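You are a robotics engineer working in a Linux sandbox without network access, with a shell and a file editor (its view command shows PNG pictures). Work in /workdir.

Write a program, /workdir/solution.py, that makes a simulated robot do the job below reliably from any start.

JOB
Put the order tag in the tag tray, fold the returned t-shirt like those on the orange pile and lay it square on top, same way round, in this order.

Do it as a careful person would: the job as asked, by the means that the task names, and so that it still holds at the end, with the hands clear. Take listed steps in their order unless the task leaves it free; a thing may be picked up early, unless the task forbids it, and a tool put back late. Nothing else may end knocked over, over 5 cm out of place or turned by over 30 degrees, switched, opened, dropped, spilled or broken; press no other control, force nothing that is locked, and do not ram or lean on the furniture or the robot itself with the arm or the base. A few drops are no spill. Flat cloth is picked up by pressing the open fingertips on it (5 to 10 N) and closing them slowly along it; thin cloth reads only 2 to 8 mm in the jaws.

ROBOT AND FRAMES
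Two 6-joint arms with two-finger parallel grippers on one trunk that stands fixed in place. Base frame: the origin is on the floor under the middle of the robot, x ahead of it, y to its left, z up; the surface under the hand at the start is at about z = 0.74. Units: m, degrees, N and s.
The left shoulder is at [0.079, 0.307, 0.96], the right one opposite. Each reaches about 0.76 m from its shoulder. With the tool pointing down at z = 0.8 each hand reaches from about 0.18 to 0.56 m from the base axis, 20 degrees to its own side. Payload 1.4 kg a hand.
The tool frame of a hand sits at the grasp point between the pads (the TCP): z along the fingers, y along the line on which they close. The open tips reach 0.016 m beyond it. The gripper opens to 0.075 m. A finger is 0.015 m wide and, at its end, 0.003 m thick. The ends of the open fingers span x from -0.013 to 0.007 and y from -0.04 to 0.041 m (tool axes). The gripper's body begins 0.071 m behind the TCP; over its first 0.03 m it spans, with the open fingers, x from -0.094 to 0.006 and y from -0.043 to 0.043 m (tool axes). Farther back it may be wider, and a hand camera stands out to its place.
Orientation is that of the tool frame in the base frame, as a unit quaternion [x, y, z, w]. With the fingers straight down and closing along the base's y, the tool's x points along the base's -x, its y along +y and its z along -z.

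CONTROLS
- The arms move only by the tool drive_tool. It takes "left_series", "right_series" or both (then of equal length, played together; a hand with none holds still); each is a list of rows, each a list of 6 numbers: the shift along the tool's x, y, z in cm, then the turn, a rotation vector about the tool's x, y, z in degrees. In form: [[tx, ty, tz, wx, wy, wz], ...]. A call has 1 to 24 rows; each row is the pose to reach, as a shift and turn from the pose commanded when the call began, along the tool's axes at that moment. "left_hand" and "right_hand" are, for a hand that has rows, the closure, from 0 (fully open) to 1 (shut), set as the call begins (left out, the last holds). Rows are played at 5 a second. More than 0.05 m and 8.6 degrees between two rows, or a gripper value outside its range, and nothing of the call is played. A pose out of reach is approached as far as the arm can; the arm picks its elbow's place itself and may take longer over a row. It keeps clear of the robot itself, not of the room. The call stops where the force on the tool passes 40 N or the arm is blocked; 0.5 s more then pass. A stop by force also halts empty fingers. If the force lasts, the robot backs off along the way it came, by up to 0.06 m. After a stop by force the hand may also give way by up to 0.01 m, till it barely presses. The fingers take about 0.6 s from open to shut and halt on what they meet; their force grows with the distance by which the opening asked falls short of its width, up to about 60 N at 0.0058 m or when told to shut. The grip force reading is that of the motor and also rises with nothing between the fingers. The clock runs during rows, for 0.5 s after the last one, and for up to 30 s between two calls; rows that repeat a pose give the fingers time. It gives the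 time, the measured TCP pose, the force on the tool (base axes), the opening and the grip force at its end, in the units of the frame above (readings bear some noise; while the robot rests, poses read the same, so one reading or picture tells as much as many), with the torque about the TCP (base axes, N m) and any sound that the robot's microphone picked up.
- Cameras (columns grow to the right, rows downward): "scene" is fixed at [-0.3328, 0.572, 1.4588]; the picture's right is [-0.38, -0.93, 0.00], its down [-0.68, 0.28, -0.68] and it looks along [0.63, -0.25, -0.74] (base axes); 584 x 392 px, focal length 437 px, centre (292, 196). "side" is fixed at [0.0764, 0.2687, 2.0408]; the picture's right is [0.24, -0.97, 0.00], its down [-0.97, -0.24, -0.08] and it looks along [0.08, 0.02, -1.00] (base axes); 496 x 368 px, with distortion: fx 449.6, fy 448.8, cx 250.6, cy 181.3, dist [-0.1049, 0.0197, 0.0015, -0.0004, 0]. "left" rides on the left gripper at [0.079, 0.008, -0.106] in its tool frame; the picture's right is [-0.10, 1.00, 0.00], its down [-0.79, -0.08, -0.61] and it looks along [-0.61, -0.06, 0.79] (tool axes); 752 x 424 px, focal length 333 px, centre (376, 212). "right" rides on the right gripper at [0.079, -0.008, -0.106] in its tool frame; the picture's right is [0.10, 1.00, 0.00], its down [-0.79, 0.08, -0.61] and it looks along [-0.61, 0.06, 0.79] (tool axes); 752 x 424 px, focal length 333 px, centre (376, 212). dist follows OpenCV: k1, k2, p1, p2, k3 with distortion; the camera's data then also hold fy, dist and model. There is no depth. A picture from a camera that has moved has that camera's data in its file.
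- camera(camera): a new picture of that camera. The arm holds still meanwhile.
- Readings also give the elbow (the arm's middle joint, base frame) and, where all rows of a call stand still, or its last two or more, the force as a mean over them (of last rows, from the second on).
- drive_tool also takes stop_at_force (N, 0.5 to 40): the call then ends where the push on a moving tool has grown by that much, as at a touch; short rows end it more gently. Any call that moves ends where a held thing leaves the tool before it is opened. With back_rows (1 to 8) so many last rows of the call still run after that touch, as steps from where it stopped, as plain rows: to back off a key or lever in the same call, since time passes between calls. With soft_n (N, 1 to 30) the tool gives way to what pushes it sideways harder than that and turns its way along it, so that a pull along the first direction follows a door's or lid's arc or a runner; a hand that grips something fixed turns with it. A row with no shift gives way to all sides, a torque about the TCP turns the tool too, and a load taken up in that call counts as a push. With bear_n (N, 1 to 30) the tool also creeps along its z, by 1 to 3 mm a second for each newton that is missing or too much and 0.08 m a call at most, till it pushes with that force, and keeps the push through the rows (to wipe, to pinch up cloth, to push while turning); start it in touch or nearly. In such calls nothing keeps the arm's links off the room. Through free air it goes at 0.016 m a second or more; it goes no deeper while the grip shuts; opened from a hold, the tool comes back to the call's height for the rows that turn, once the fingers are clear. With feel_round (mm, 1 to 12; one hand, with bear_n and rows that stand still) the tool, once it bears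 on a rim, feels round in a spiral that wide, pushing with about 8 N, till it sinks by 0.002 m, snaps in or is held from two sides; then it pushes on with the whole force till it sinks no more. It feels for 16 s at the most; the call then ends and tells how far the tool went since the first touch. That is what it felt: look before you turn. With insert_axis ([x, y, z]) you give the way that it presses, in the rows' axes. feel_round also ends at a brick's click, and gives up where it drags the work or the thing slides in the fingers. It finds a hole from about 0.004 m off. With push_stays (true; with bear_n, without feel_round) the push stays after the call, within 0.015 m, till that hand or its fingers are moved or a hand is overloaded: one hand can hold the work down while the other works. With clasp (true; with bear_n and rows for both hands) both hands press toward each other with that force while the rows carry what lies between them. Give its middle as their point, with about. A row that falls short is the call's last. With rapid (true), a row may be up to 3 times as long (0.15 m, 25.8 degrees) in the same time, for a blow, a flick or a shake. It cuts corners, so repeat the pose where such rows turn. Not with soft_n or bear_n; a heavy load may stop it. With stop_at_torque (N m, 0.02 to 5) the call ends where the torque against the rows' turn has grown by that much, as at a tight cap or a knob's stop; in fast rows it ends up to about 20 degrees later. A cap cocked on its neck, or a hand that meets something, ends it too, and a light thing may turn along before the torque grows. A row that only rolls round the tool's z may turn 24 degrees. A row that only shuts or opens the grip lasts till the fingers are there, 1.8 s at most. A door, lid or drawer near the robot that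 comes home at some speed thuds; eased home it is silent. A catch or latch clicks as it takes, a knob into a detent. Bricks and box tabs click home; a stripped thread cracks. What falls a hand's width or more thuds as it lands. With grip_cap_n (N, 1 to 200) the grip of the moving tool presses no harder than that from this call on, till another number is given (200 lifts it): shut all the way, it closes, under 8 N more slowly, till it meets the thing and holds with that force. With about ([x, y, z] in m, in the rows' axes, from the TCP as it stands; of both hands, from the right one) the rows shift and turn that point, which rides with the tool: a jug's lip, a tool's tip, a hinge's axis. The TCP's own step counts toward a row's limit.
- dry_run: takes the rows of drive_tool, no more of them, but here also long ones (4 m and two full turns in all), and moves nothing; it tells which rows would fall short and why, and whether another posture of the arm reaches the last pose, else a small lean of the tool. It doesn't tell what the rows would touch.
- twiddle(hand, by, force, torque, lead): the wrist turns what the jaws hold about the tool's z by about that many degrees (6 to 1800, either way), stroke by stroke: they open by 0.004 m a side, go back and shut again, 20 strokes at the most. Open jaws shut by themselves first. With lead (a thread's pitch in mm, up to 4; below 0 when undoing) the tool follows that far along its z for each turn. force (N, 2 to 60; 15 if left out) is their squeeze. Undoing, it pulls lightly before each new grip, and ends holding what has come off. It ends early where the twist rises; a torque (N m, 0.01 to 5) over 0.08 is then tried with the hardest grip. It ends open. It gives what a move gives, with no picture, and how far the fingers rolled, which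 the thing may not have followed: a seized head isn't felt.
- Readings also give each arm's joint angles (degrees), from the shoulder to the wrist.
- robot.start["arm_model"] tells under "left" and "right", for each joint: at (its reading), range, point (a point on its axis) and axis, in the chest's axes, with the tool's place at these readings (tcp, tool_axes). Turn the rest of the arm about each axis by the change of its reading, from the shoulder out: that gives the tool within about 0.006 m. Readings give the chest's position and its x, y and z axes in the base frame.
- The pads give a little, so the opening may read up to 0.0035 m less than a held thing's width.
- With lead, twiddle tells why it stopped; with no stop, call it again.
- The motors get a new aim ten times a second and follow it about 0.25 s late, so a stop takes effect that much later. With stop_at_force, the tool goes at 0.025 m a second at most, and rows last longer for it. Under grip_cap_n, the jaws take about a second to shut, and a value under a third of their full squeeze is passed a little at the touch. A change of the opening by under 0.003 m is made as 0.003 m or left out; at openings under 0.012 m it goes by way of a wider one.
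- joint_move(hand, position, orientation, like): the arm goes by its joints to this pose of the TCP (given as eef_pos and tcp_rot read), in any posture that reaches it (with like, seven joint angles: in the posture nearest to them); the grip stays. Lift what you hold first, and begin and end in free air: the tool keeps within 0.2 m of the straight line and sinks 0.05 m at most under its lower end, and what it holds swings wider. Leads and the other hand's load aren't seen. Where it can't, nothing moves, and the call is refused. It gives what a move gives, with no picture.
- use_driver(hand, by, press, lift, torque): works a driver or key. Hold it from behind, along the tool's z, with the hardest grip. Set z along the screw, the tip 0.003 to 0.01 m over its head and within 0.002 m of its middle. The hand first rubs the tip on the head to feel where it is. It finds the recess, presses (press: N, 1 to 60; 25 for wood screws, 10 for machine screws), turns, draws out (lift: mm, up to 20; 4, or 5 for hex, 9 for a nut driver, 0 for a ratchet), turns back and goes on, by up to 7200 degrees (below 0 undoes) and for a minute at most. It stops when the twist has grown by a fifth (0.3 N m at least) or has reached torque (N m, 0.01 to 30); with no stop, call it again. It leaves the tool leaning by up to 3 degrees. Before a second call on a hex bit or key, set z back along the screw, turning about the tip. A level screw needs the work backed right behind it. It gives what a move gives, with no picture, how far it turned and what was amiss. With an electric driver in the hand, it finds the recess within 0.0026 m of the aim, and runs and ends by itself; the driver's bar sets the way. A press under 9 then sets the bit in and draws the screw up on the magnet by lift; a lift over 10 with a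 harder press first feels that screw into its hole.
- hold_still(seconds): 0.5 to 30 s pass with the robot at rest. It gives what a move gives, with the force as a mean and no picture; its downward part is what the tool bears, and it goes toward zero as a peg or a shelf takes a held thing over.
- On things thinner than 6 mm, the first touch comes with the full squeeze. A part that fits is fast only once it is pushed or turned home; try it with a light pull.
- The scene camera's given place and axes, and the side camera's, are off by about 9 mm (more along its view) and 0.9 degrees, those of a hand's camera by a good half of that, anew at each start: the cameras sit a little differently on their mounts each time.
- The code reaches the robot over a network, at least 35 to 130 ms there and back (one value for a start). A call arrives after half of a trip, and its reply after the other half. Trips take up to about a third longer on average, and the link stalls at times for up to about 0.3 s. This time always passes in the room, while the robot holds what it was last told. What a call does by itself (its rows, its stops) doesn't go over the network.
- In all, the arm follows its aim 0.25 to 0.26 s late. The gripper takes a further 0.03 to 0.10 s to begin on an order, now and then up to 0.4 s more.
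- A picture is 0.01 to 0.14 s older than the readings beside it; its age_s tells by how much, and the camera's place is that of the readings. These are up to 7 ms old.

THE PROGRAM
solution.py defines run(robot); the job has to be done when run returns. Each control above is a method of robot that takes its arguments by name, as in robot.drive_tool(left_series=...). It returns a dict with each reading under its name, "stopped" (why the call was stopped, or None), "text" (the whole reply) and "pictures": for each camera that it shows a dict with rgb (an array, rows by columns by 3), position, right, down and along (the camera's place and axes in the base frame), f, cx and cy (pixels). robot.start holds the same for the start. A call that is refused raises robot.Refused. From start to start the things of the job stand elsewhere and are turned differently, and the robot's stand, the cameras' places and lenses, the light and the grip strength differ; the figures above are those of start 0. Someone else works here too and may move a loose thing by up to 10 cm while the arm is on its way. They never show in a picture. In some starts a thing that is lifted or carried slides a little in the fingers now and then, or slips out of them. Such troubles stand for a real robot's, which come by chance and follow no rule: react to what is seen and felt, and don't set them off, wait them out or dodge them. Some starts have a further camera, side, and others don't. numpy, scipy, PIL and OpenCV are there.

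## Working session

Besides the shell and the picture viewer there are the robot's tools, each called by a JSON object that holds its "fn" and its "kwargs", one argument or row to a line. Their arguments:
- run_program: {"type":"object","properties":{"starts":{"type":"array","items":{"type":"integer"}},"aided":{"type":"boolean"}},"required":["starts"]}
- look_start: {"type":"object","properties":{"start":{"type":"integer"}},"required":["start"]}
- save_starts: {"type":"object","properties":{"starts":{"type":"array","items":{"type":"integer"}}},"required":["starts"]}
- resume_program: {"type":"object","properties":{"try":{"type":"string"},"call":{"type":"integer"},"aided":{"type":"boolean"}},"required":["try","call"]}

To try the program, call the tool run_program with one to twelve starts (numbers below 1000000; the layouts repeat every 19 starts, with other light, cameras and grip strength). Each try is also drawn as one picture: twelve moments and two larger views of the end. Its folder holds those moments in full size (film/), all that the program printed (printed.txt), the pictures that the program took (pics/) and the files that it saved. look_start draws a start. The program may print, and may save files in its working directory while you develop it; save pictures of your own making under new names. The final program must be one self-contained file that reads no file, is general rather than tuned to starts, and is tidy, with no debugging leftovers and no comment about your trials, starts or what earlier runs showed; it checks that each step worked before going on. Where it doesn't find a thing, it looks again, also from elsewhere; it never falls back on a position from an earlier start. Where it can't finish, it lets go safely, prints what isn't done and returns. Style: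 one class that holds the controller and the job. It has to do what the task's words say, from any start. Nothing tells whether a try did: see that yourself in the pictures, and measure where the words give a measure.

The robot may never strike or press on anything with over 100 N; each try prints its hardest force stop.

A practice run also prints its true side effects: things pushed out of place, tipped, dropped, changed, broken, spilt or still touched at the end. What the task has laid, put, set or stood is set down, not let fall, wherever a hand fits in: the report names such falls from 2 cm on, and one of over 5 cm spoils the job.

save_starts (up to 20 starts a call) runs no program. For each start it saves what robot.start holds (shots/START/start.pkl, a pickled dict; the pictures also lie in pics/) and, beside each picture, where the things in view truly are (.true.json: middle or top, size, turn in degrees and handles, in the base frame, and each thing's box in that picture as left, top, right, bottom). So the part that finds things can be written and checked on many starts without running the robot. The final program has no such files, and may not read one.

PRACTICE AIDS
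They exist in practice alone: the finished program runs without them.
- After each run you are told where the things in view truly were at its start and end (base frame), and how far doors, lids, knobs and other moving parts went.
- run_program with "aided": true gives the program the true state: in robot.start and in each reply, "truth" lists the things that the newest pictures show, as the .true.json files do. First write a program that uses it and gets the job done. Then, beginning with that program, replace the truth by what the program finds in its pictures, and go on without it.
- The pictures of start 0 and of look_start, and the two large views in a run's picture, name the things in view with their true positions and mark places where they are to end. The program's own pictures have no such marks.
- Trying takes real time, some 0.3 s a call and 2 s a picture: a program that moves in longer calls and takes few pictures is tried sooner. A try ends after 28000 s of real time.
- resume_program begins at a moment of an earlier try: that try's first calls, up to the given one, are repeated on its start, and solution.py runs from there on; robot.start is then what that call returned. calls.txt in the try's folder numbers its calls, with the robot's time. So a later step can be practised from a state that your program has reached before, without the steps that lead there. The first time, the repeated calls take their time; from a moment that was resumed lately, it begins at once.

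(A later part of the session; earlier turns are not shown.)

```bash
cd /workdir && cat src/f_pile.py src/g_job.py src/i_run.py
```

```text
    # ---------------------------------------------------------- sliding the pile

    def view_pile(self, hands, spread=1):
        pile = self.places['pile']
        return [self.peek(hand, self.lookout(hand, pile, swing * spread, 0.14, 0.32, -2 * swing))
                for hand in hands or [self.nearer_hand(pile)] for swing in (-10, 10)]

    def track_pile(self, hands=None):
        """Find the pile again near where it is thought to be."""
        guess = self.places['pile']
        for attempt in range(1, 4):
            views = self.view_pile(hands, attempt)
            terms = [(np.arange(3), lambda place, view=view, eye=self.eye(view), blob=blob:
                      self.shape_misfit(view, eye, 'pile', place, blob), 1.0)
                     for view, blob in self.sightings(views, 'pile', guess, 0.16)]
            if len(terms) >= 2:
                fits = [self.adjust(guess + [0, 0, turn], np.array([0.05, 0.05, 60]), terms, np.geomspace(40, 4, 9))
                        for turn in (0, -20, 20)]
                self.places['pile'] = max(fits, key=lambda place: sum(
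                    (1 / (1 + (misfit(place) / 2) ** 2)).sum() for _, misfit, _ in terms))
                sun = self.read_print(views, self.place_in(self.places['pile'], self.sun), self.sizes['pile'][2])
                if sun is not None:
                    turn = sun[2] - self.sun[2]
                    self.places['pile'] = np.r_[self.to_base((*sun[:2], turn), -self.sun[:2]), turn]
                return views
        raise RuntimeError('the pile is not to be seen')

    @staticmethod
    def spots_of(places, local):
        """Points given in the frames of many places, in the base frame."""
        turn, local = np.exp(1j * np.radians(places[..., 2])), np.asarray(local)
        spots = places[..., 0] + 1j * places[..., 1] + turn * (local[..., 0] + 1j * local[..., 1])
        return np.stack([spots.real, spots.imag], axis=-1)

    def cramping(self, places, boxes):
        """By how much the pile, at these places, comes too near to boxes or to falling off the table."""
        spots = self.spots_of(places[..., None, :], PILE_RIM)
        room = np.minimum.reduce([self.outside(box, spots) for box in boxes]).min(axis=-1)
        return np.maximum(0.025 - room, 0) + np.maximum(0.07 + self.outside(self.table, places), 0)

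    def way_round(self, goal, boxes):
        """The place by way of which the pile slides to a goal, clear of boxes and within reach."""
        start = self.places['pile']
        spots = np.vstack([goal[:2], self.grid((0.1, -0.7), (0.75, 0.5), 0.02).reshape(-1, 2)])
        vias = np.c_[spots, np.full(len(spots), start[2] + self.wrap(goal[2] - start[2]))]
        cramped = self.cramping(np.vstack([np.linspace(start, vias, 12), np.linspace(vias, vias[0], 12)]), boxes)
        first, second = (np.linalg.norm(spots - end[:2], axis=1) for end in (start, goal))
        radius = np.minimum(*(self.radius(hand, spots) for hand in HANDS))
        cost = (first + second + 10 * cramped.max(axis=0) + 10 * np.maximum(np.abs(radius - 0.4) - 0.15, 0)
                + 10 * np.maximum(0.12 - self.outside(MOUNTING_PLATE, spots), 0) + (first < 0.06))
        cost[1:] += 0.12
        cost[0] -= first[0] < 0.06
        return vias[cost.argmin()]

    def plan_slide(self, goal):
        """A hand and its poses, with the open fingertips on one spot of the pile all the way to a goal; or None."""
        places = np.linspace(self.places['pile'], goal, 5)
        hand = min(HANDS, key=lambda hand: self.radius(hand, places).max())
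        outward = self.azimuth(hand, places[self.radius(hand, places).argmax()])
        for most_tilt, inset in ((0, 0.0), (4, 0.03), (12, 0.05), (20, 0.06), (28, 0.06)):
            spots = places[:, :2] - inset * self.direction(outward + places[:, 2] - places[2, 2]).T
            for swing in (0, -15, 15, -30, 30):
                poses = [self.level_stance(hand, self.point(spot, SIZES['pile'][2] + 0.006), [outward + swing + turn],
                                           most_tilt) for spot, turn in zip(spots, places[:, 2] - places[2, 2])]
                if all(poses):
                    return hand, [(self.point(spot, SIZES['pile'][2]) - FINGER_TIP * axes[:, 2], axes)
                                  for spot, (_, axes) in zip(spots, poses)]
        return None

    def bear_down(self, hand, shift, axes):
        """Shift a pressing hand's aim, deeper or less deep as its force asks for; whether it followed."""
        deeper = np.clip((SLIDE_PRESS - self.reading[hand + '_wrist_force'][2]) / 1800, -0.005, 0.005)
        return self.move({hand: [(self.aimed(hand)[0] + np.r_[shift, -deeper], axes)]}, 0.06, lag=0.08)

    def drag_pile(self, hand, way):
        """Press on the pile so firmly that it slides as one, and lead it along a way."""
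        position, axes = way[0]
        self.travel(hand, self.shifted(hand, (position + 0.035 * UP, axes), (0, 0)), 0.16, FULL_OPENING)
        self.holding[hand] = True
        self.move({hand: [self.correct(hand, (position + 0.004 * UP, axes))]}, 0.06)
        for _ in range(12):
            if self.reading[hand + '_wrist_force'][2] > SLIDE_PRESS - 2:
                break
            self.bear_down(hand, (0, 0), axes)
        run = (way[-1][0] - position)[:2]
        # The loaded arm gives, so the fingertips stay a little behind their reading.
        goal = self.actual(hand)[0][:2] + run * (1 + 0.012 / np.linalg.norm(run))
        for _ in range(50):
            left = goal - self.actual(hand)[0][:2]
            distance = np.linalg.norm(left)
            step = min(distance, 0.02)
            share = np.clip(1 - (distance - step) / np.linalg.norm(run), 0, 0.999) * (len(way) - 1)
            axes = self.between(way[int(share)], way[int(share) + 1], share % 1)[1]
            if distance < 0.005 or not self.bear_down(hand, left * step / distance, axes):
                break
        # The sideways pull is let off first, or the top shirt would slip as the press eases.
        position, axes = self.actual(hand)[0], self.aimed(hand)[1]
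        self.move({hand: [(np.r_[position[:2], self.aimed(hand)[0][2]], axes)]}, 0.06, lag=0.08)
        self.holding[hand] = False
        self.move({hand: [self.shifted(hand, (position + rise * UP, axes), (0, 0)) for rise in (0.005, 0.08)]}, 0.1)
        self.places['pile'] = self.places['pile'] + np.r_[run - (goal - position[:2]), self.wrap(
            self.bearing(axes[:, 1]) - self.bearing(way[0][1][:, 1]))]

    def slide_pile(self, goal, boxes):
        """Slide the pile to a place, round boxes; whether it is now there."""
        for _ in range(9):
            start = self.places['pile']
            if np.linalg.norm(goal[:2] - start[:2]) < 0.025 and abs(self.wrap(goal[2] - start[2])) < 12:
                return True
            leg = self.way_round(goal, boxes) - start
            plan = next(filter(None, (self.plan_slide(start + shares * leg) for shares in (
                np.ones(3), np.array([1, 1, 0.4]), np.array([0.5, 0.5, 0.2]), np.array([0.25, 0.25, 0])))), None)
            if plan is None:
                break
            self.drag_pile(*plan)
            self.track_pile()
        return False

    def push_attitudes(self):
        """Tool axes, best first, in which only the shut fingertips lead along x, each with the TCP's offset."""
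        options, normals = [], np.r_[self.direction(np.array([-10, 10])), np.zeros((1, 2))]
        for lean, towards, roll in itertools.product(range(6, 55, 6), range(-80, 81, 20), range(0, 360, 15)):
            axes = self.turn(2, towards) @ self.turn(1, -lean) @ self.turn(2, roll) @ TOOL_DOWN
            end, body = FINGER_END @ axes.T, FINGER_BODY @ axes.T
            lead, floor = end[end[:, 0].argmax()], end[:, 2].min()
            gap = ((lead - body) @ normals).min()
            if gap > 0.002 and lead[2] - floor < 0.01 and body[:, 2].min() - floor > 0.004:
                options.append((min(gap, 0.02) - 0.5 * (lead[2] - floor) - 1e-4 * lean, axes,
                                np.array([-lead[0], -lead[1], 0.005 - floor])))
        return [option[1:] for option in sorted(options, key=lambda option: -option[0])]

    def push_poses(self, spots, normal, check):
        """Poses, all in one attitude, with the fingertips leading along a normal at the spots; or None."""
        turn = self.turn(2, normal)
        for axes, offset in self.push_attitudes:
            poses = [(self.point(spot, 0) + turn @ offset, turn @ axes) for spot in spots]
            if check(*poses):
                return poses
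        return None

    def push_reach(self):
        """How far from its shoulder a hand can push, for normals every ten degrees off the arm's direction."""
        reach = np.zeros(37)
        for index in range(19):
            for radius in np.arange(0.7, 0.2, -0.015):
                if self.push_poses([BASE['left'][:2] + (radius, 0)], 10 * index,
                                   lambda pose: self.within_joints('left', *pose)):
                    reach[index] = reach[36 - index] = radius
                    break
        return reach

    def push_moves(self):
        """Pushes in the pile's frame, as rows: contact, normal, the fingertips' stroke, and the pile's shift and turn."""
        rows = []
        for normal, offset, slant, length in itertools.product(
                (0, 90, 180, 270), (-0.07, -0.045, -0.02, 0.0, 0.02, 0.045, 0.07), (-15, 0, 15), (0.02, 0.045, 0.08)):
            depth, span = PILE_FOOT / 2 if normal % 180 == 0 else PILE_FOOT[::-1] / 2
            start = np.array([-depth, offset * span / 0.1])
            stroke, place, contact = length * self.direction(slant), np.zeros(3), start.copy()
            for _ in range(8):
                # Quasi-static pushing: the force keeps within the friction cone, and the tip slides if it has to.
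                step, lever = self.to_local((0, 0, place[2]), stroke / 8), np.array([-contact[1], contact[0]])
                mobility = np.eye(2) + np.outer(lever, lever) / PILE_GYRATION ** 2
                force = np.linalg.solve(mobility, step)
                force = np.array([1.0, np.clip(force[1] / force[0], -PUSH_FRICTION, PUSH_FRICTION)])
                force *= step[0] / (mobility @ force)[0]
                contact[1] += step[1] - (mobility @ force)[1]
                place = np.r_[self.to_base(place, force), place[2] + np.degrees(lever @ force / PILE_GYRATION ** 2)]
            if abs(place[2]) < 24 and abs(contact[1]) < span - 0.012:
                frame = (0, 0, normal)
                rows.append([*self.to_base(frame, start), normal + place[2] / 2, *self.to_base(frame, stroke),
                             *self.to_base(frame, place[:2]), place[2]])
        return np.array(rows)

    def push_margin(self, hand, places, moves):
        """How far within a hand's reach pushes are, at these places of the pile."""
        margins = []
        for share in (-0.2, 1.0):
            spots = self.spots_of(places, moves[..., :2] + share * moves[..., 3:5])
            away = spots - BASE[hand][:2]
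            off = (places[..., 2] + moves[..., 2] - np.degrees(np.arctan2(away[..., 1], away[..., 0]))) % 360
            margins += [np.interp(off, np.arange(0, 361, 10), self.push_reach) - 0.01 - self.radius(hand, spots),
                        self.radius(hand, spots) - 0.22, self.outside(MOUNTING_PLATE, spots) - 0.09]
        return np.minimum.reduce(margins)

    def plan_pushes(self, miss, boxes):
        """First pushes, best first, of short series that bring the pile to where it misses least, clear of boxes."""
        moves = self.push_moves
        backs = moves[:, :2] - self.direction(moves[:, 2]).T * np.array([0.02, 0.06])[:, None, None]
        places, firsts, costs, ranked = self.places['pile'][None], np.array([-1]), np.zeros(1), []
        allowed = self.cramping(places, boxes)[0] + 0.003
        for _ in range(12):
            margin = np.maximum(*(self.push_margin(hand, places[:, None], moves) for hand in HANDS))
            for box, back in itertools.product(boxes, backs):
                margin[self.outside(box, self.spots_of(places[:, None], back)) < 0.025] = -1
            old, move = np.nonzero(margin > 0)
            firsts = np.where(firsts[old] < 0, move, firsts[old])
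            costs = costs[old] + PUSH_COST + 0.3 * np.maximum(0.03 - margin[old, move], 0)
            places = np.c_[self.spots_of(places[old], moves[move, 5:7]), places[old, 2] + moves[move, 7]]
            totals = costs + miss(places)
            order = np.argsort(totals)
            cells = np.round(places[order] / [0.012, 0.012, 6]) @ [1, 1e3, 1e6]
            order = order[np.sort(np.unique(cells, return_index=True)[1])][:1500]
            order = order[self.cramping(places[order], boxes) <= allowed][:300]
            places, firsts, costs = places[order], firsts[order], costs[order]
            ranked += zip(totals[order], firsts)
            if not len(order) or costs.min() > min(ranked)[0]:
                break
        now = miss(self.places['pile'][None])[0]
        return [moves[first] for first in dict.fromkeys(first for total, first in sorted(ranked) if total < now)]

    def push_pile(self, move):
        """Make a push with the shut fingertips against the lowest shirt; False if no hand can."""
        place = self.places['pile']
        contact, normal = self.to_base(place, move[:2]), place[2] + move[2]
        stroke, back = self.to_base((0, 0, place[2]), move[3:5]), -0.03 * self.direction(normal)
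        side = round(move[2] / 90) % 4
        slack = self.push_slack.get(side, 0.008)
        touch = contact + slack * self.direction(normal)
        for hand in sorted(HANDS, key=lambda hand: -self.push_margin(hand, place, move)):
            poses = self.push_poses([contact + back, touch, touch + stroke], normal, lambda first, second, last: (
                self.reaches(hand, *first) and self.reaches(hand, *second) and self.reaches(hand, *last, ['tray'])))
            above = poses and self.lean(hand, poses[0][0] + 0.09 * UP, poses[0][1])
            if above:
                self.travel(hand, above, 0.15, 0.0)
                if (self.move({hand: [(poses[0][0] + 0.015 * UP, poses[0][1])]}, 0.12)
                        and self.move({hand: [self.correct(hand, poses[0])]}, 0.08)):
                    self.move({hand: [self.correct(hand, pose) for pose in poses[1:]]}, 0.07)
                    self.places['pile'] = self.place_in(place, move[5:])
                position, axes = self.aimed(hand)
                self.move({hand: [self.lean(hand, position + np.r_[back, rise], axes) for rise in (0.01, 0.1)]}, 0.15)
                expected = self.places['pile']
                self.track_pile()
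                lost = (expected - self.places['pile'])[:2] @ self.direction(normal)
                self.push_slack[side] = np.clip(slack + 0.6 * lost, 0.0, 0.03)
                return True
        return False

    def push_home(self, home):
        """Push the loaded pile back to its place, looking after each push; whether it is there."""
        def miss(places):
            return np.linalg.norm(places[:, :2] - home[:2], axis=1) + 0.0012 * np.abs(self.wrap(places[:, 2] - home[2]))
        for _ in range(MOST_PUSHES):
            if miss(self.places['pile'][None])[0] < 0.02 or not any(
                    map(self.push_pile, self.plan_pushes(miss, [self.box_of('tray')])[:20])):
                break
        return miss(self.places['pile'][None])[0] < 0.04

    # -------------------------------------------------------------------- piling

    def plan_carry(self, shirt, packet):
        """Waypoints that take the folded t-shirt by the corners of its fold and draw it up on the pile; or None."""
        pile, top = self.places['pile'], SIZES['pile'][2]
        spots = self.corner_spots(shirt, (*packet[:2], packet[2] + 180), 0.005, 0.016)
        width = np.linalg.norm(spots['left'] - spots['right']) + 0.004
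        way = [(0, 0), (0, 0.03), (0.08, 0.1), (0.25, 0.15), (0.55, 0.15), (0.78, 0.115), (0.92, top + 0.03), (1, top + 0.018)]
        tips = {hand: [self.point(spots[hand] + share * (self.to_base(pile, (-0.094, side * width)) - spots[hand]), height)
                       for share, height in way] for hand, side in zip(HANDS, (0.5, -0.5))}
        turns = [self.turn(2, min(1, 1.5 * share) * self.wrap(pile[2] - packet[2])) for share, _ in way]
        return self.plan_hold(tips, turns, packet[2] + 90)

    def carry_to_pile(self, shirt, packet):
        """Lay the folded t-shirt on the pile; whether it was let go there."""
        ways = self.plan_carry(shirt, packet)
        shifts = ways and self.pinch({hand: way[0] for hand, way in ways.items()}, shirt, 0.05)
        held = shifts and self.move({hand: [self.shifted(hand, pose, (shifts[hand] - shifts[self.other(hand)]) / 2)
                                            for pose in way[1:]] for hand, way in ways.items()}, 0.1)
        if ways:
            self.let_go(HANDS, opening=0.035)
        return bool(held)

    def inspect_pile(self):
        """Note the t-shirt's print on the pile, to track the pile by; whether the t-shirt lies square."""
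        pile, height = self.places['pile'], SIZES['pile'][2] + PACKET[2]
        self.sizes['pile'] = (*SIZES['pile'][:2], height)
        sun = self.read_print(self.view_pile(HANDS), self.place_in(pile, PILE_SUN), height)
        if sun is None:
            return False
        self.sun = np.r_[self.to_local(pile, sun), self.wrap(sun[2] - pile[2])]
        return np.linalg.norm((self.sun - PILE_SUN)[:2]) < 0.03 and abs(self.sun[2]) < 12

    # --------------------------------------------------------------- making room

    def plan_tray_slide(self, goal):
        """A hand and its poses astride one wall of the tray, where that is and at a goal; or None."""
        options = []
        for hand, side, along, tilt in itertools.product(HANDS, range(0, 360, 90), (90, -90), range(-24, 33, 8)):
            wall = self.direction(side) * (np.array(SIZES['tray'][:2]) / 2 - 0.002)
            poses = [(self.point(self.to_base(place, wall), 0.034), self.attitude(place[2] + side + along, tilt))
                     for place in (self.places['tray'], goal)]
            if all(self.reaches(hand, position + rise * UP, axes) for position, axes in poses for rise in (0, 0.04)):
                options.append((abs(tilt) + 2000 * max(0, 0.035 - self.clearance(poses[0][0], ['tag']))
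                                + 0.1 * abs(self.joints_for(hand, *poses[0])[5]), hand, poses))
        return min(options, key=lambda option: option[0])[1:] if options else None

    def slide_tray(self, goal):
        """Take the tray by a wall and slide it to a place; whether it is now there."""
        for _ in range(6):
            self.locate(self.look_for('tray'), 'tag')
            tray = self.places['tray']
            turn = self.wrap(goal[2] - tray[2], 90)
            if np.linalg.norm(goal[:2] - tray[:2]) < 0.018 and abs(turn) < 10:
                return True
            plan = self.plan_tray_slide(np.r_[goal[:2], tray[2] + turn])
            if plan is None:
                break
            hand, (first, last) = plan
            self.travel(hand, (first[0] + 0.04 * UP, first[1]), 0.1, 0.04)
            if self.locate([self.shoot(hand)], 'tray') and np.linalg.norm(self.places['tray'][:2] - tray[:2]) > 0.015:
                continue
            self.holding[hand] = True
            if self.move({hand: [self.correct(hand, first)]}, 0.08):
                self.set_jaws([hand], 0.0, grip_cap_n=25)
                self.move({hand: [self.correct(hand, last)]}, 0.08)
                self.places['tray'] = tray + np.r_[(self.actual(hand)[0] - first[0])[:2], turn]
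            self.let_go([hand], opening=0.03)
        return False

    def parking_place(self, thing, end):
        """The place within a hand's reach where a thing is most out of the way of a lay with this end."""
        place, size = self.places[thing], self.sizes[thing][0] / 2
        spots = np.vstack([place[:2], self.grid((-0.1, -0.9), (0.8, 0.9), 0.02).reshape(-1, 2)])
        lay = (*self.to_base(end, (-0.17, 0)), end[2], 0.53, 0.5)
        radius = self.radius(self.nearer_hand(place if thing == 'tray' else end), spots)
        fits = np.minimum.reduce([self.room(spots, ()) - size - 0.012, 0.55 - radius, radius - 0.25,
                                  self.clearance(spots, {'tray', 'pile'} - {thing}) - size - 0.1,
                                  self.outside(MOUNTING_PLATE, spots) - size - 0.05]) > 0
        score = np.minimum(self.outside(lay, spots) - size, 0.1) - 0.15 * np.linalg.norm(spots - place[:2], axis=1)
        score[1:] -= 0.02 + ~fits[1:]
        return np.r_[spots[score.argmax()], place[2]]

    def make_room(self):
        """Move the tray, and the pile if need be, away from where both hands work best."""
        self.look_for('tray')
        self.look_for('pile')
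        (beside, end), (without, free_end) = self.plan_final_lay(['pile']), self.plan_final_lay([])
        crowded = without > beside + 0.02
        goal = self.parking_place('tray', free_end if crowded else end)
        if (goal != self.places['tray']).any():
            self.homes.setdefault('tray', self.places['tray'])
            self.slide_tray(goal)
        if crowded:
            self.track_pile()
            self.homes.setdefault('pile', self.places['pile'])
            heap = self.watch(self.hanging_place())['outline']
            self.slide_pile(self.parking_place('pile', free_end),
                            [(*(heap.max(axis=0) + heap.min(axis=0)) / 2, 0.0, *np.ptp(heap, axis=0)), self.box_of('tray')])

    # ------------------------------------------------------------------- the job

    def fold_and_pile(self):
        """Spread and fold the t-shirt, slide the pile before it and draw it up on that."""
        self.make_room()
        shirt, packet = self.fold(*self.spread(self.watch(self.hanging_place())))
        self.track_pile()
        self.homes.setdefault('pile', self.places['pile'])
        before = self.place_in(packet, (-packet[3] / 2 - PILE_FOOT[0] / 2 - 0.035, 0, 0))
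        if not self.slide_pile(before, [packet, self.box_of('tray')]):
            raise RuntimeError('the pile does not come within reach of both hands')
        self.track_pile(HANDS)
        if not self.carry_to_pile(shirt, packet):
            raise RuntimeError('the t-shirt is not on the pile')
        self.inspect_pile()

    def put_pile_back(self):
        if 'pile' in self.homes:
            self.track_pile()
            if not self.push_home(self.homes['pile']):
                raise RuntimeError('the pile is not back in its place')

    def put_tray_back(self):
        if 'tray' in self.homes and not self.slide_tray(self.homes['tray']):
            raise RuntimeError('the tray is not back in its place')

    def persist(self, step, tries):
        """Do a step; where it fails, let go, draw back and begin it anew. Whether it was done."""
        trouble = None
        for attempt in range(tries + 1):
            try:
                if trouble:
                    self.command = {hand: self.read_pose(hand) for hand in HANDS}
                    self.set_down()
                    self.rest()
                if attempt < tries:
                    step()
                    return True
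            except (RuntimeError, self.robot.Refused) as error:
                trouble = error
        print(f'Not done: {step.__name__.replace("_", " ")} ({trouble}).')
        return False

    def work(self):
        """Do the job's steps in their order, put back what was moved aside, and draw the hands clear."""
        steps = [self.survey, self.put_tag_in_tray, self.fold_and_pile]
        while steps and self.persist(steps[0], MOST_TRIES):
            steps.pop(0)
        for step in steps[1:]:
            print(f'Not begun: {step.__name__.replace("_", " ")}.')
        for step in (self.put_pile_back, self.put_tray_back, self.rest):
            self.persist(step, 2)


def run(robot):
    ShirtFolder(robot).work()
```

```bash
cd /workdir && cat src/z_dev.py mk.sh; cat tmp/t5.py tmp/t8.py; ls dev tmp | head -100
```

```text
import pickle, time, traceback
class Budget(Exception): pass
BUDGET=10
class Dev(ShirtFolder):
    def __init__(s, robot):
        super().__init__(robot); s.n=0; s.f=open('trace.txt','w'); s.lf=open('log.pkl','wb'); s.truth={}; s.keep(robot.start); s.t0=time.time()
        s.dump('start',None,{k:v for k,v in robot.start.items() if k!='pictures'},list(robot.start['pictures']))
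    def keep(s,r):
        for t in r.get('truth') or []:
            if t['name'].startswith('folded') and t['centre'][2]<0.785: continue
            s.truth[t['name']]=t
    def dump(s,*a): pickle.dump((s.n,)+a,s.lf); s.lf.flush()
    def say(s,*a): print(f"[{s.n}] t={s.reading['time_s']:.0f}/{time.time()-s.t0:.0f}",*[np.round(x,3) if isinstance(x,(np.ndarray,float)) else x for x in a],file=s.f,flush=True)
    def call(s,control,**k):
        r=super().call(control,**k); s.n+=1; s.keep(r); s.lastreply=r
        d={a:b for a,b in r.items() if a not in('pictures','text')}
        if control=='camera':
            p=dict(r['pictures'][k['camera']]); p['rgb']=cv2.imencode('.jpg',p['rgb'][:,:,::-1],[1,96,cv2.IMWRITE_JPEG_SAMPLING_FACTOR,cv2.IMWRITE_JPEG_SAMPLING_FACTOR_444])[1]; d['pictures']={k['camera']:p}
        s.dump(control,k,d,dict(s.command))
        if r.get('stopped'): s.say('STOP',r['stopped'])
        return r
    def keep_track(s,hand,*a):
        c=s.command[hand]; ok=super().keep_track(hand,*a)
        if not ok: s.say('SHORT',hand,'cmd',c[0],'read',s.read_pose(hand)[0],s.angle_between(c[1],s.read_pose(hand)[1]),s.reading[hand+'_wrist_force'])
        return ok
    def data(s,tag,d): s.dump('data',tag,d,None)
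    def watch(s,*a,**k):
        sh=super().watch(*a,**k); s.record(sh); return sh
    def record(s,sh,**k):
        t=s.truth.get('returned t-shirt',{}); s.data('shirt',dict(outline=sh['outline'],print=sh['print'],truth=t,views=[v['n'] for v in sh['views']],**k)); s.say('shirt area',sh['area'],'open',t.get('lies_open'))
    def shoot(s,c):
        v=super().shoot(c); v['n']=s.n; return v
    def realign(s,h,*a):
        r=super().realign(h,*a); s.ra[h]=r; return r
    ra={}
    def pinch(s,poses,*a,**k):
        ok=super().pinch(poses,*a,**k); s.data('pinch',{h:p[0]+0.015*p[1][:,2] for h,p in poses.items()})
        for h,p in poses.items(): s.say('pinch',h,p[0][:2],'shift',np.round(s.ra[h]*1000),'miss',np.round((s.actual(h)[0]-p[0]-np.r_[s.ra[h],0])*1000),'tilt',round(np.degrees(np.arccos(-p[1][2,2]))),'w',s.grip_width(h))
        return ok
    def set_jaws(s,hands,opening,**k):
        r=super().set_jaws(hands,opening,**k)
        if 'bear_n' in k and not all(map(s.has_cloth,hands)): s.say('EMPTY',[h for h in hands if not s.has_cloth(h)])
        return r
    def judge(s):
        if 'returned t-shirt' not in s.truth: return
        t=s.truth['returned t-shirt']; p=s.truth['folded orange t-shirt']; p=(*p['centre'][:2],p['yaw']+90); L=lambda x:np.round(1000*s.to_local(p,x)).astype(int).tolist()
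        s.say('JUDGE corners',L(t['corners']),'neck',L(t['neck']),'own',L(t['own_corners']),'z',[round(1000*(c[2]-.802)) for c in t['own_corners']+[t['neck']]],'top',round(t['top_z']-.802,3))
    def piles(s):
        T=sorted([t for t in s.lastreply.get('truth') or [] if t['name'].startswith('folded')],key=lambda t:-t['centre'][2]); T=[(*t['centre'][:2],t['yaw']+90) for t in T]
        return T and (np.round(T[0],3), [np.round(np.r_[1000*s.to_local(T[0],t[:2]),t[2]-T[0][2]]).tolist() for t in T[1:]])
    def track_pile(s,*a,**k):
        g=s.places['pile']; V=super().track_pile(*a,**k); s.say('pile guess',g,'seen',s.places['pile'],*s.piles()); return V
    def bear_down(s,h,*a):
        r=super().bear_down(h,*a); s.fs.append(round(s.reading[h+'_wrist_force'][2])); return r
    def drag_pile(s,h,way,*a):
        s.fs=[]; super().drag_pile(h,way,*a); s.say('drag',h,way[0][0],way[-1][0],'tilt',[round(np.degrees(np.arccos(-p[1][2,2]))) for p in way],s.fs)
    def lay_out(s,*a):
        s.say('lay',*a); s.lays+=1; return super().lay_out(*a)
    lays=0
    def plan_grasp(s,*a):
        if s.lays>=BUDGET: raise Budget()
        g=super().plan_grasp(*a); s.say('grasp',g and g[0]); return g
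    def lift_and_stretch(s,*a):
        w=super().lift_and_stretch(*a); s.say('width',w); return w
    def fetch(s,*a): s.say('fetch'); s.lays+=1; return super().fetch(*a)
    def set_down(s): s.say('SETDOWN',s.holding); return super().set_down()
    def spread(s,*a):
        r=super().spread(*a); s.state('flat'); s.say('FLAT',r[1]); return r
    def fold_sides(s,*a):
        r=super().fold_sides(*a); s.state('strip'); s.say('STRIP'); return r
    def is_neat(s,sh,pk):
        r=super().is_neat(sh,pk); sun=s.read_print(sh['views'],s.place_in(pk,PILE_SUN),0.02); s.state('packet')
        s.say('PACKET',r,pk,'out',np.percentile(s.outside(pk,sh['outline']),98),'sun',None if sun is None else np.r_[s.to_local(pk,sun),sun[2]-pk[2]]); return r
    def slide_tray(s,g):
        s.say('tray from',s.places['tray'],'to',g); r=super().slide_tray(g); t=s.truth.get('tag tray',{}); s.say('TRAY',r,s.places['tray'],t.get('centre'),t.get('yaw')); s.state('tray'); return r
    def slide_pile(s,g,*a):
        s.say('pile to',g); r=super().slide_pile(g,*a); s.say('SLID',r); s.state('slid'); return r
    def inspect_pile(s):
        r=super().inspect_pile(); s.say('INSPECT',r,s.sun); s.state('laid'); s.judge(); s.say(*s.piles()); return r
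    def push_home(s,h):
        r=super().push_home(h); s.say('HOME',r,s.places['pile']-h); s.data('snap',[v['n'] for v in s.view_pile(None)]); s.judge(); return r
    def persist(s,step,tries):
        def logged():
            s.say('STEP',step.__name__)
            try: step()
            except Exception as e: s.say('FAILED',traceback.format_exc()[-700:] if not isinstance(e,RuntimeError) else repr(e)); raise
            s.state(step.__name__)
        logged.__name__=step.__name__
        return super().persist(logged,tries)
    def state(s,tag): s.dump('state',tag,{k:v for k,v in s.__dict__.items() if k in('errors','places','table','truth','holding','homes','sun','sizes','fixtures')},None)
def run(robot):
    s=Dev(robot)
    try: main(s)
    except Exception: s.say(traceback.format_exc())
    s.state('end'); s.say('end')
def restore(s,errors,places,table):
    s.errors={k:np.array(v) for k,v in errors.items()}; s.places={k:np.array(v) for k,v in places.items()}; s.table=np.array(table)
    s.fixed_cameras=[k for k in errors if k not in HANDS]; s.fixtures=[*ROBOT_PARTS,s.wall()]; s.state('restored')
#!/bin/bash
cd /workdir; cat src/[a-h]_*.py src/z_dev.py "$@" > solution.py; python -m py_compile solution.py
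import sys,time; sys.path.insert(0,'/workdir/dev')
from rep import *
LY=pickle.load(open('/workdir/tmp/layouts.pkl','rb'))
PILE={0:(0.654,0.029,21),1:(0.177,-0.623,-12),2:(0.542,-0.374,22),3:(0.542,-0.622,-25),4:(0.552,-0.478,-18),5:(0.497,-0.552,-16),6:(0.092,-0.699,-58),7:(0.661,0.065,77),8:(0.457,-0.297,-30),9:(0.526,-0.443,24),10:(0.549,-0.314,27),11:(0.512,-0.617,-28),12:(0.559,-0.476,-29),13:(0.595,-0.529,0),14:(0.431,-0.463,24),15:(0.409,-0.625,-25),16:(0.461,-0.491,21),17:(0.509,-0.346,-21),18:(0.58,-0.548,26)}
b=Log('/workdir/runs/022_start14',-1).b
def setup(n):
    l=LY[n]; lo,hi=np.array(l['lo']),np.array(l['hi']); yaw=l['yaw']
    hi[0]=lo[0]+0.69; lo[1]=hi[1]-1.305
    b.table=np.r_[b.to_base((0,0,yaw),(lo+hi)/2),yaw,hi-lo]; t=l['tr']['tag tray']
    b.places={'tray':np.r_[t['centre'][:2],t['yaw']],'pile':np.array(PILE[n],float)}
    b.fixtures=[*M.ROBOT_PARTS,b.wall()]
    return l
import sys; sys.path.insert(0,'/workdir/tmp')
from t5 import *
def synth(poly):
    grid=b.grid((-0.1,-0.9),(1.0,0.8),M.CELL); px=np.round((poly-grid[0,0])/M.CELL).astype(np.int32)[:,::-1]
    mask=cv2.fillPoly(np.zeros(grid.shape[:2],'u1'),[np.ascontiguousarray(px)],1)>0; o=max(b.outlines(mask),key=len)
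    return dict(grid=grid,mask=mask,points=grid[mask],outline=grid[o[:,1],o[:,0]],middle=grid[mask].mean(0),area=mask.sum()*M.CELL**2,height=.005,print=np.zeros((0,2)))
tl=lambda p:round(np.degrees(np.arccos(-p[1][2,2])))
if __name__=='__main__':
  for n in map(int,sys.argv[1:]):
    setup(n); t=time.time(); b.places['tray']=b.parking_place('tray',b.plan_final_lay(['pile'])[1]); end=b.plan_final_lay()[1]; p=np.r_[b.to_base(end,(0.012,0)),end[2]+180]; sh=synth(b.to_base(p,M.SHIRT)); out=[]
    b.fold_over=lambda ways,*a:out.append(''.join(f"{h[0]}{tl(w[0])}" for h,w in ways.items())) or True
    for side in (1,-1): k=len(out); b.fold_flaps(sh,b.flaps(sh,p,side,M.FOLD_AT),p[2]-90*side); len(out)>k or out.append('NONE')
    st=synth(b.to_base(p,M.STRIP)); b.fold_half(st,p) or out.append('NOHALF')
    pk=np.r_[b.to_base(p,(0.085,0)),end[2],.22,.183]; ps=synth(b.to_base(pk,np.array([(1,1),(1,-1),(-1,-1),(-1,1)])*[.11,.0915]))
    legs=[]
    def drag(h,way): legs.append(h[0]+str(max(map(tl,way)))); 
    ps0=b.plan_slide
    def plan(g):
        r=M.ShirtFolder.plan_slide(b,g)
        if r: b.places['pile']=g.copy(); legs.append(np.round(g[:2],2).tolist())
        return r
    b.plan_slide=plan; b.drag_pile=drag; b.track_pile=lambda *a:None; home=b.places['pile'].copy()
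    ok=b.slide_pile(np.r_[b.to_base(pk,(-.26,0)),pk[2]],[pk,b.box_of('tray')]); w=b.plan_carry(ps,pk); cnt=[]
    def push(move):
        place=b.places['pile']; contact,normal=b.to_base(place,move[:2]),place[2]+move[2]
        stroke,back=b.to_base((0,0,place[2]),move[3:5]),-0.03*b.direction(normal)
        for hand in sorted(M.HANDS,key=lambda h:-b.push_margin(h,place,move)):
            poses=b.push_poses([contact+back,contact,contact+1.1*stroke],normal,lambda p,q,r:b.reaches(hand,*p) and b.reaches(hand,*q) and b.reaches(hand,*r,['tray']))
            if poses and b.lean(hand,poses[0][0]+0.09*M.UP,poses[0][1]):
                b.places['pile']=np.r_[b.to_base(place,move[5:7]),place[2]+move[7]]; cnt.append(hand[0]+str(round(100*np.linalg.norm(stroke)))); return True
        cnt.append('x'); return False
    b.push_pile=push; hm=b.push_home(home)
    print(n,'end',end,'clr %.3f room %.3f'%(b.clearance(sh['outline']).min(),-b.outside(b.table,sh['outline']).max()),out,'slide',ok,legs,'carry',w and [tl(x[-1]) for x in w.values()],'home',hm,''.join(cnt),b.places['pile']-home,round(time.time()-t),flush=True)
dev:
base.py
cal0.py
cal1.py
calls.py
creases.py
e1.py
e2.py
e3.py
e4.py
ends.py
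fake.py
kin.py
last.sh
lay.py
mont.py
pics.py
rep.py
seq.py
snap.py
st.py
sub.py
tools.py
top.py

tmp:
S.pkl
cal_003_start10_left.pkl
cal_003_start10_right.pkl
cal_003_start16_left.pkl
cal_003_start16_right.pkl
cal_003_start4_left.pkl
cal_003_start4_right.pkl
charts.pkl
e1.py
e2.py
e3.py
e4.py
layouts.pkl
log.pkl
m.png
m1.png
o.png
o1.txt
o2.txt
o_10_11_12.txt
o_13_15_18.txt
o_1_6.txt
o_2_3_4.txt
o_5_8_9.txt
ortho.py
p1.py
r1.py
r2.py
r3.py
sheet.py
sheet0.png
sheet1.png
sheet2.png
sheet2.py
sheet3.png
sheet4.png
t.png
t1.py
t10.py
t11.py
t12.py
t13.py
t14.py
t15.py
t16.py
t17.py
t18.py
t19.py
t2.py
t20.py
t21.py
t22.py
t23.py
t24.py
t25.py
t26.py
t27.py
t28.py
t3.py
t4.py
t5.py
t6.py
t7.py
t8.py
t9.py
trace.txt
```

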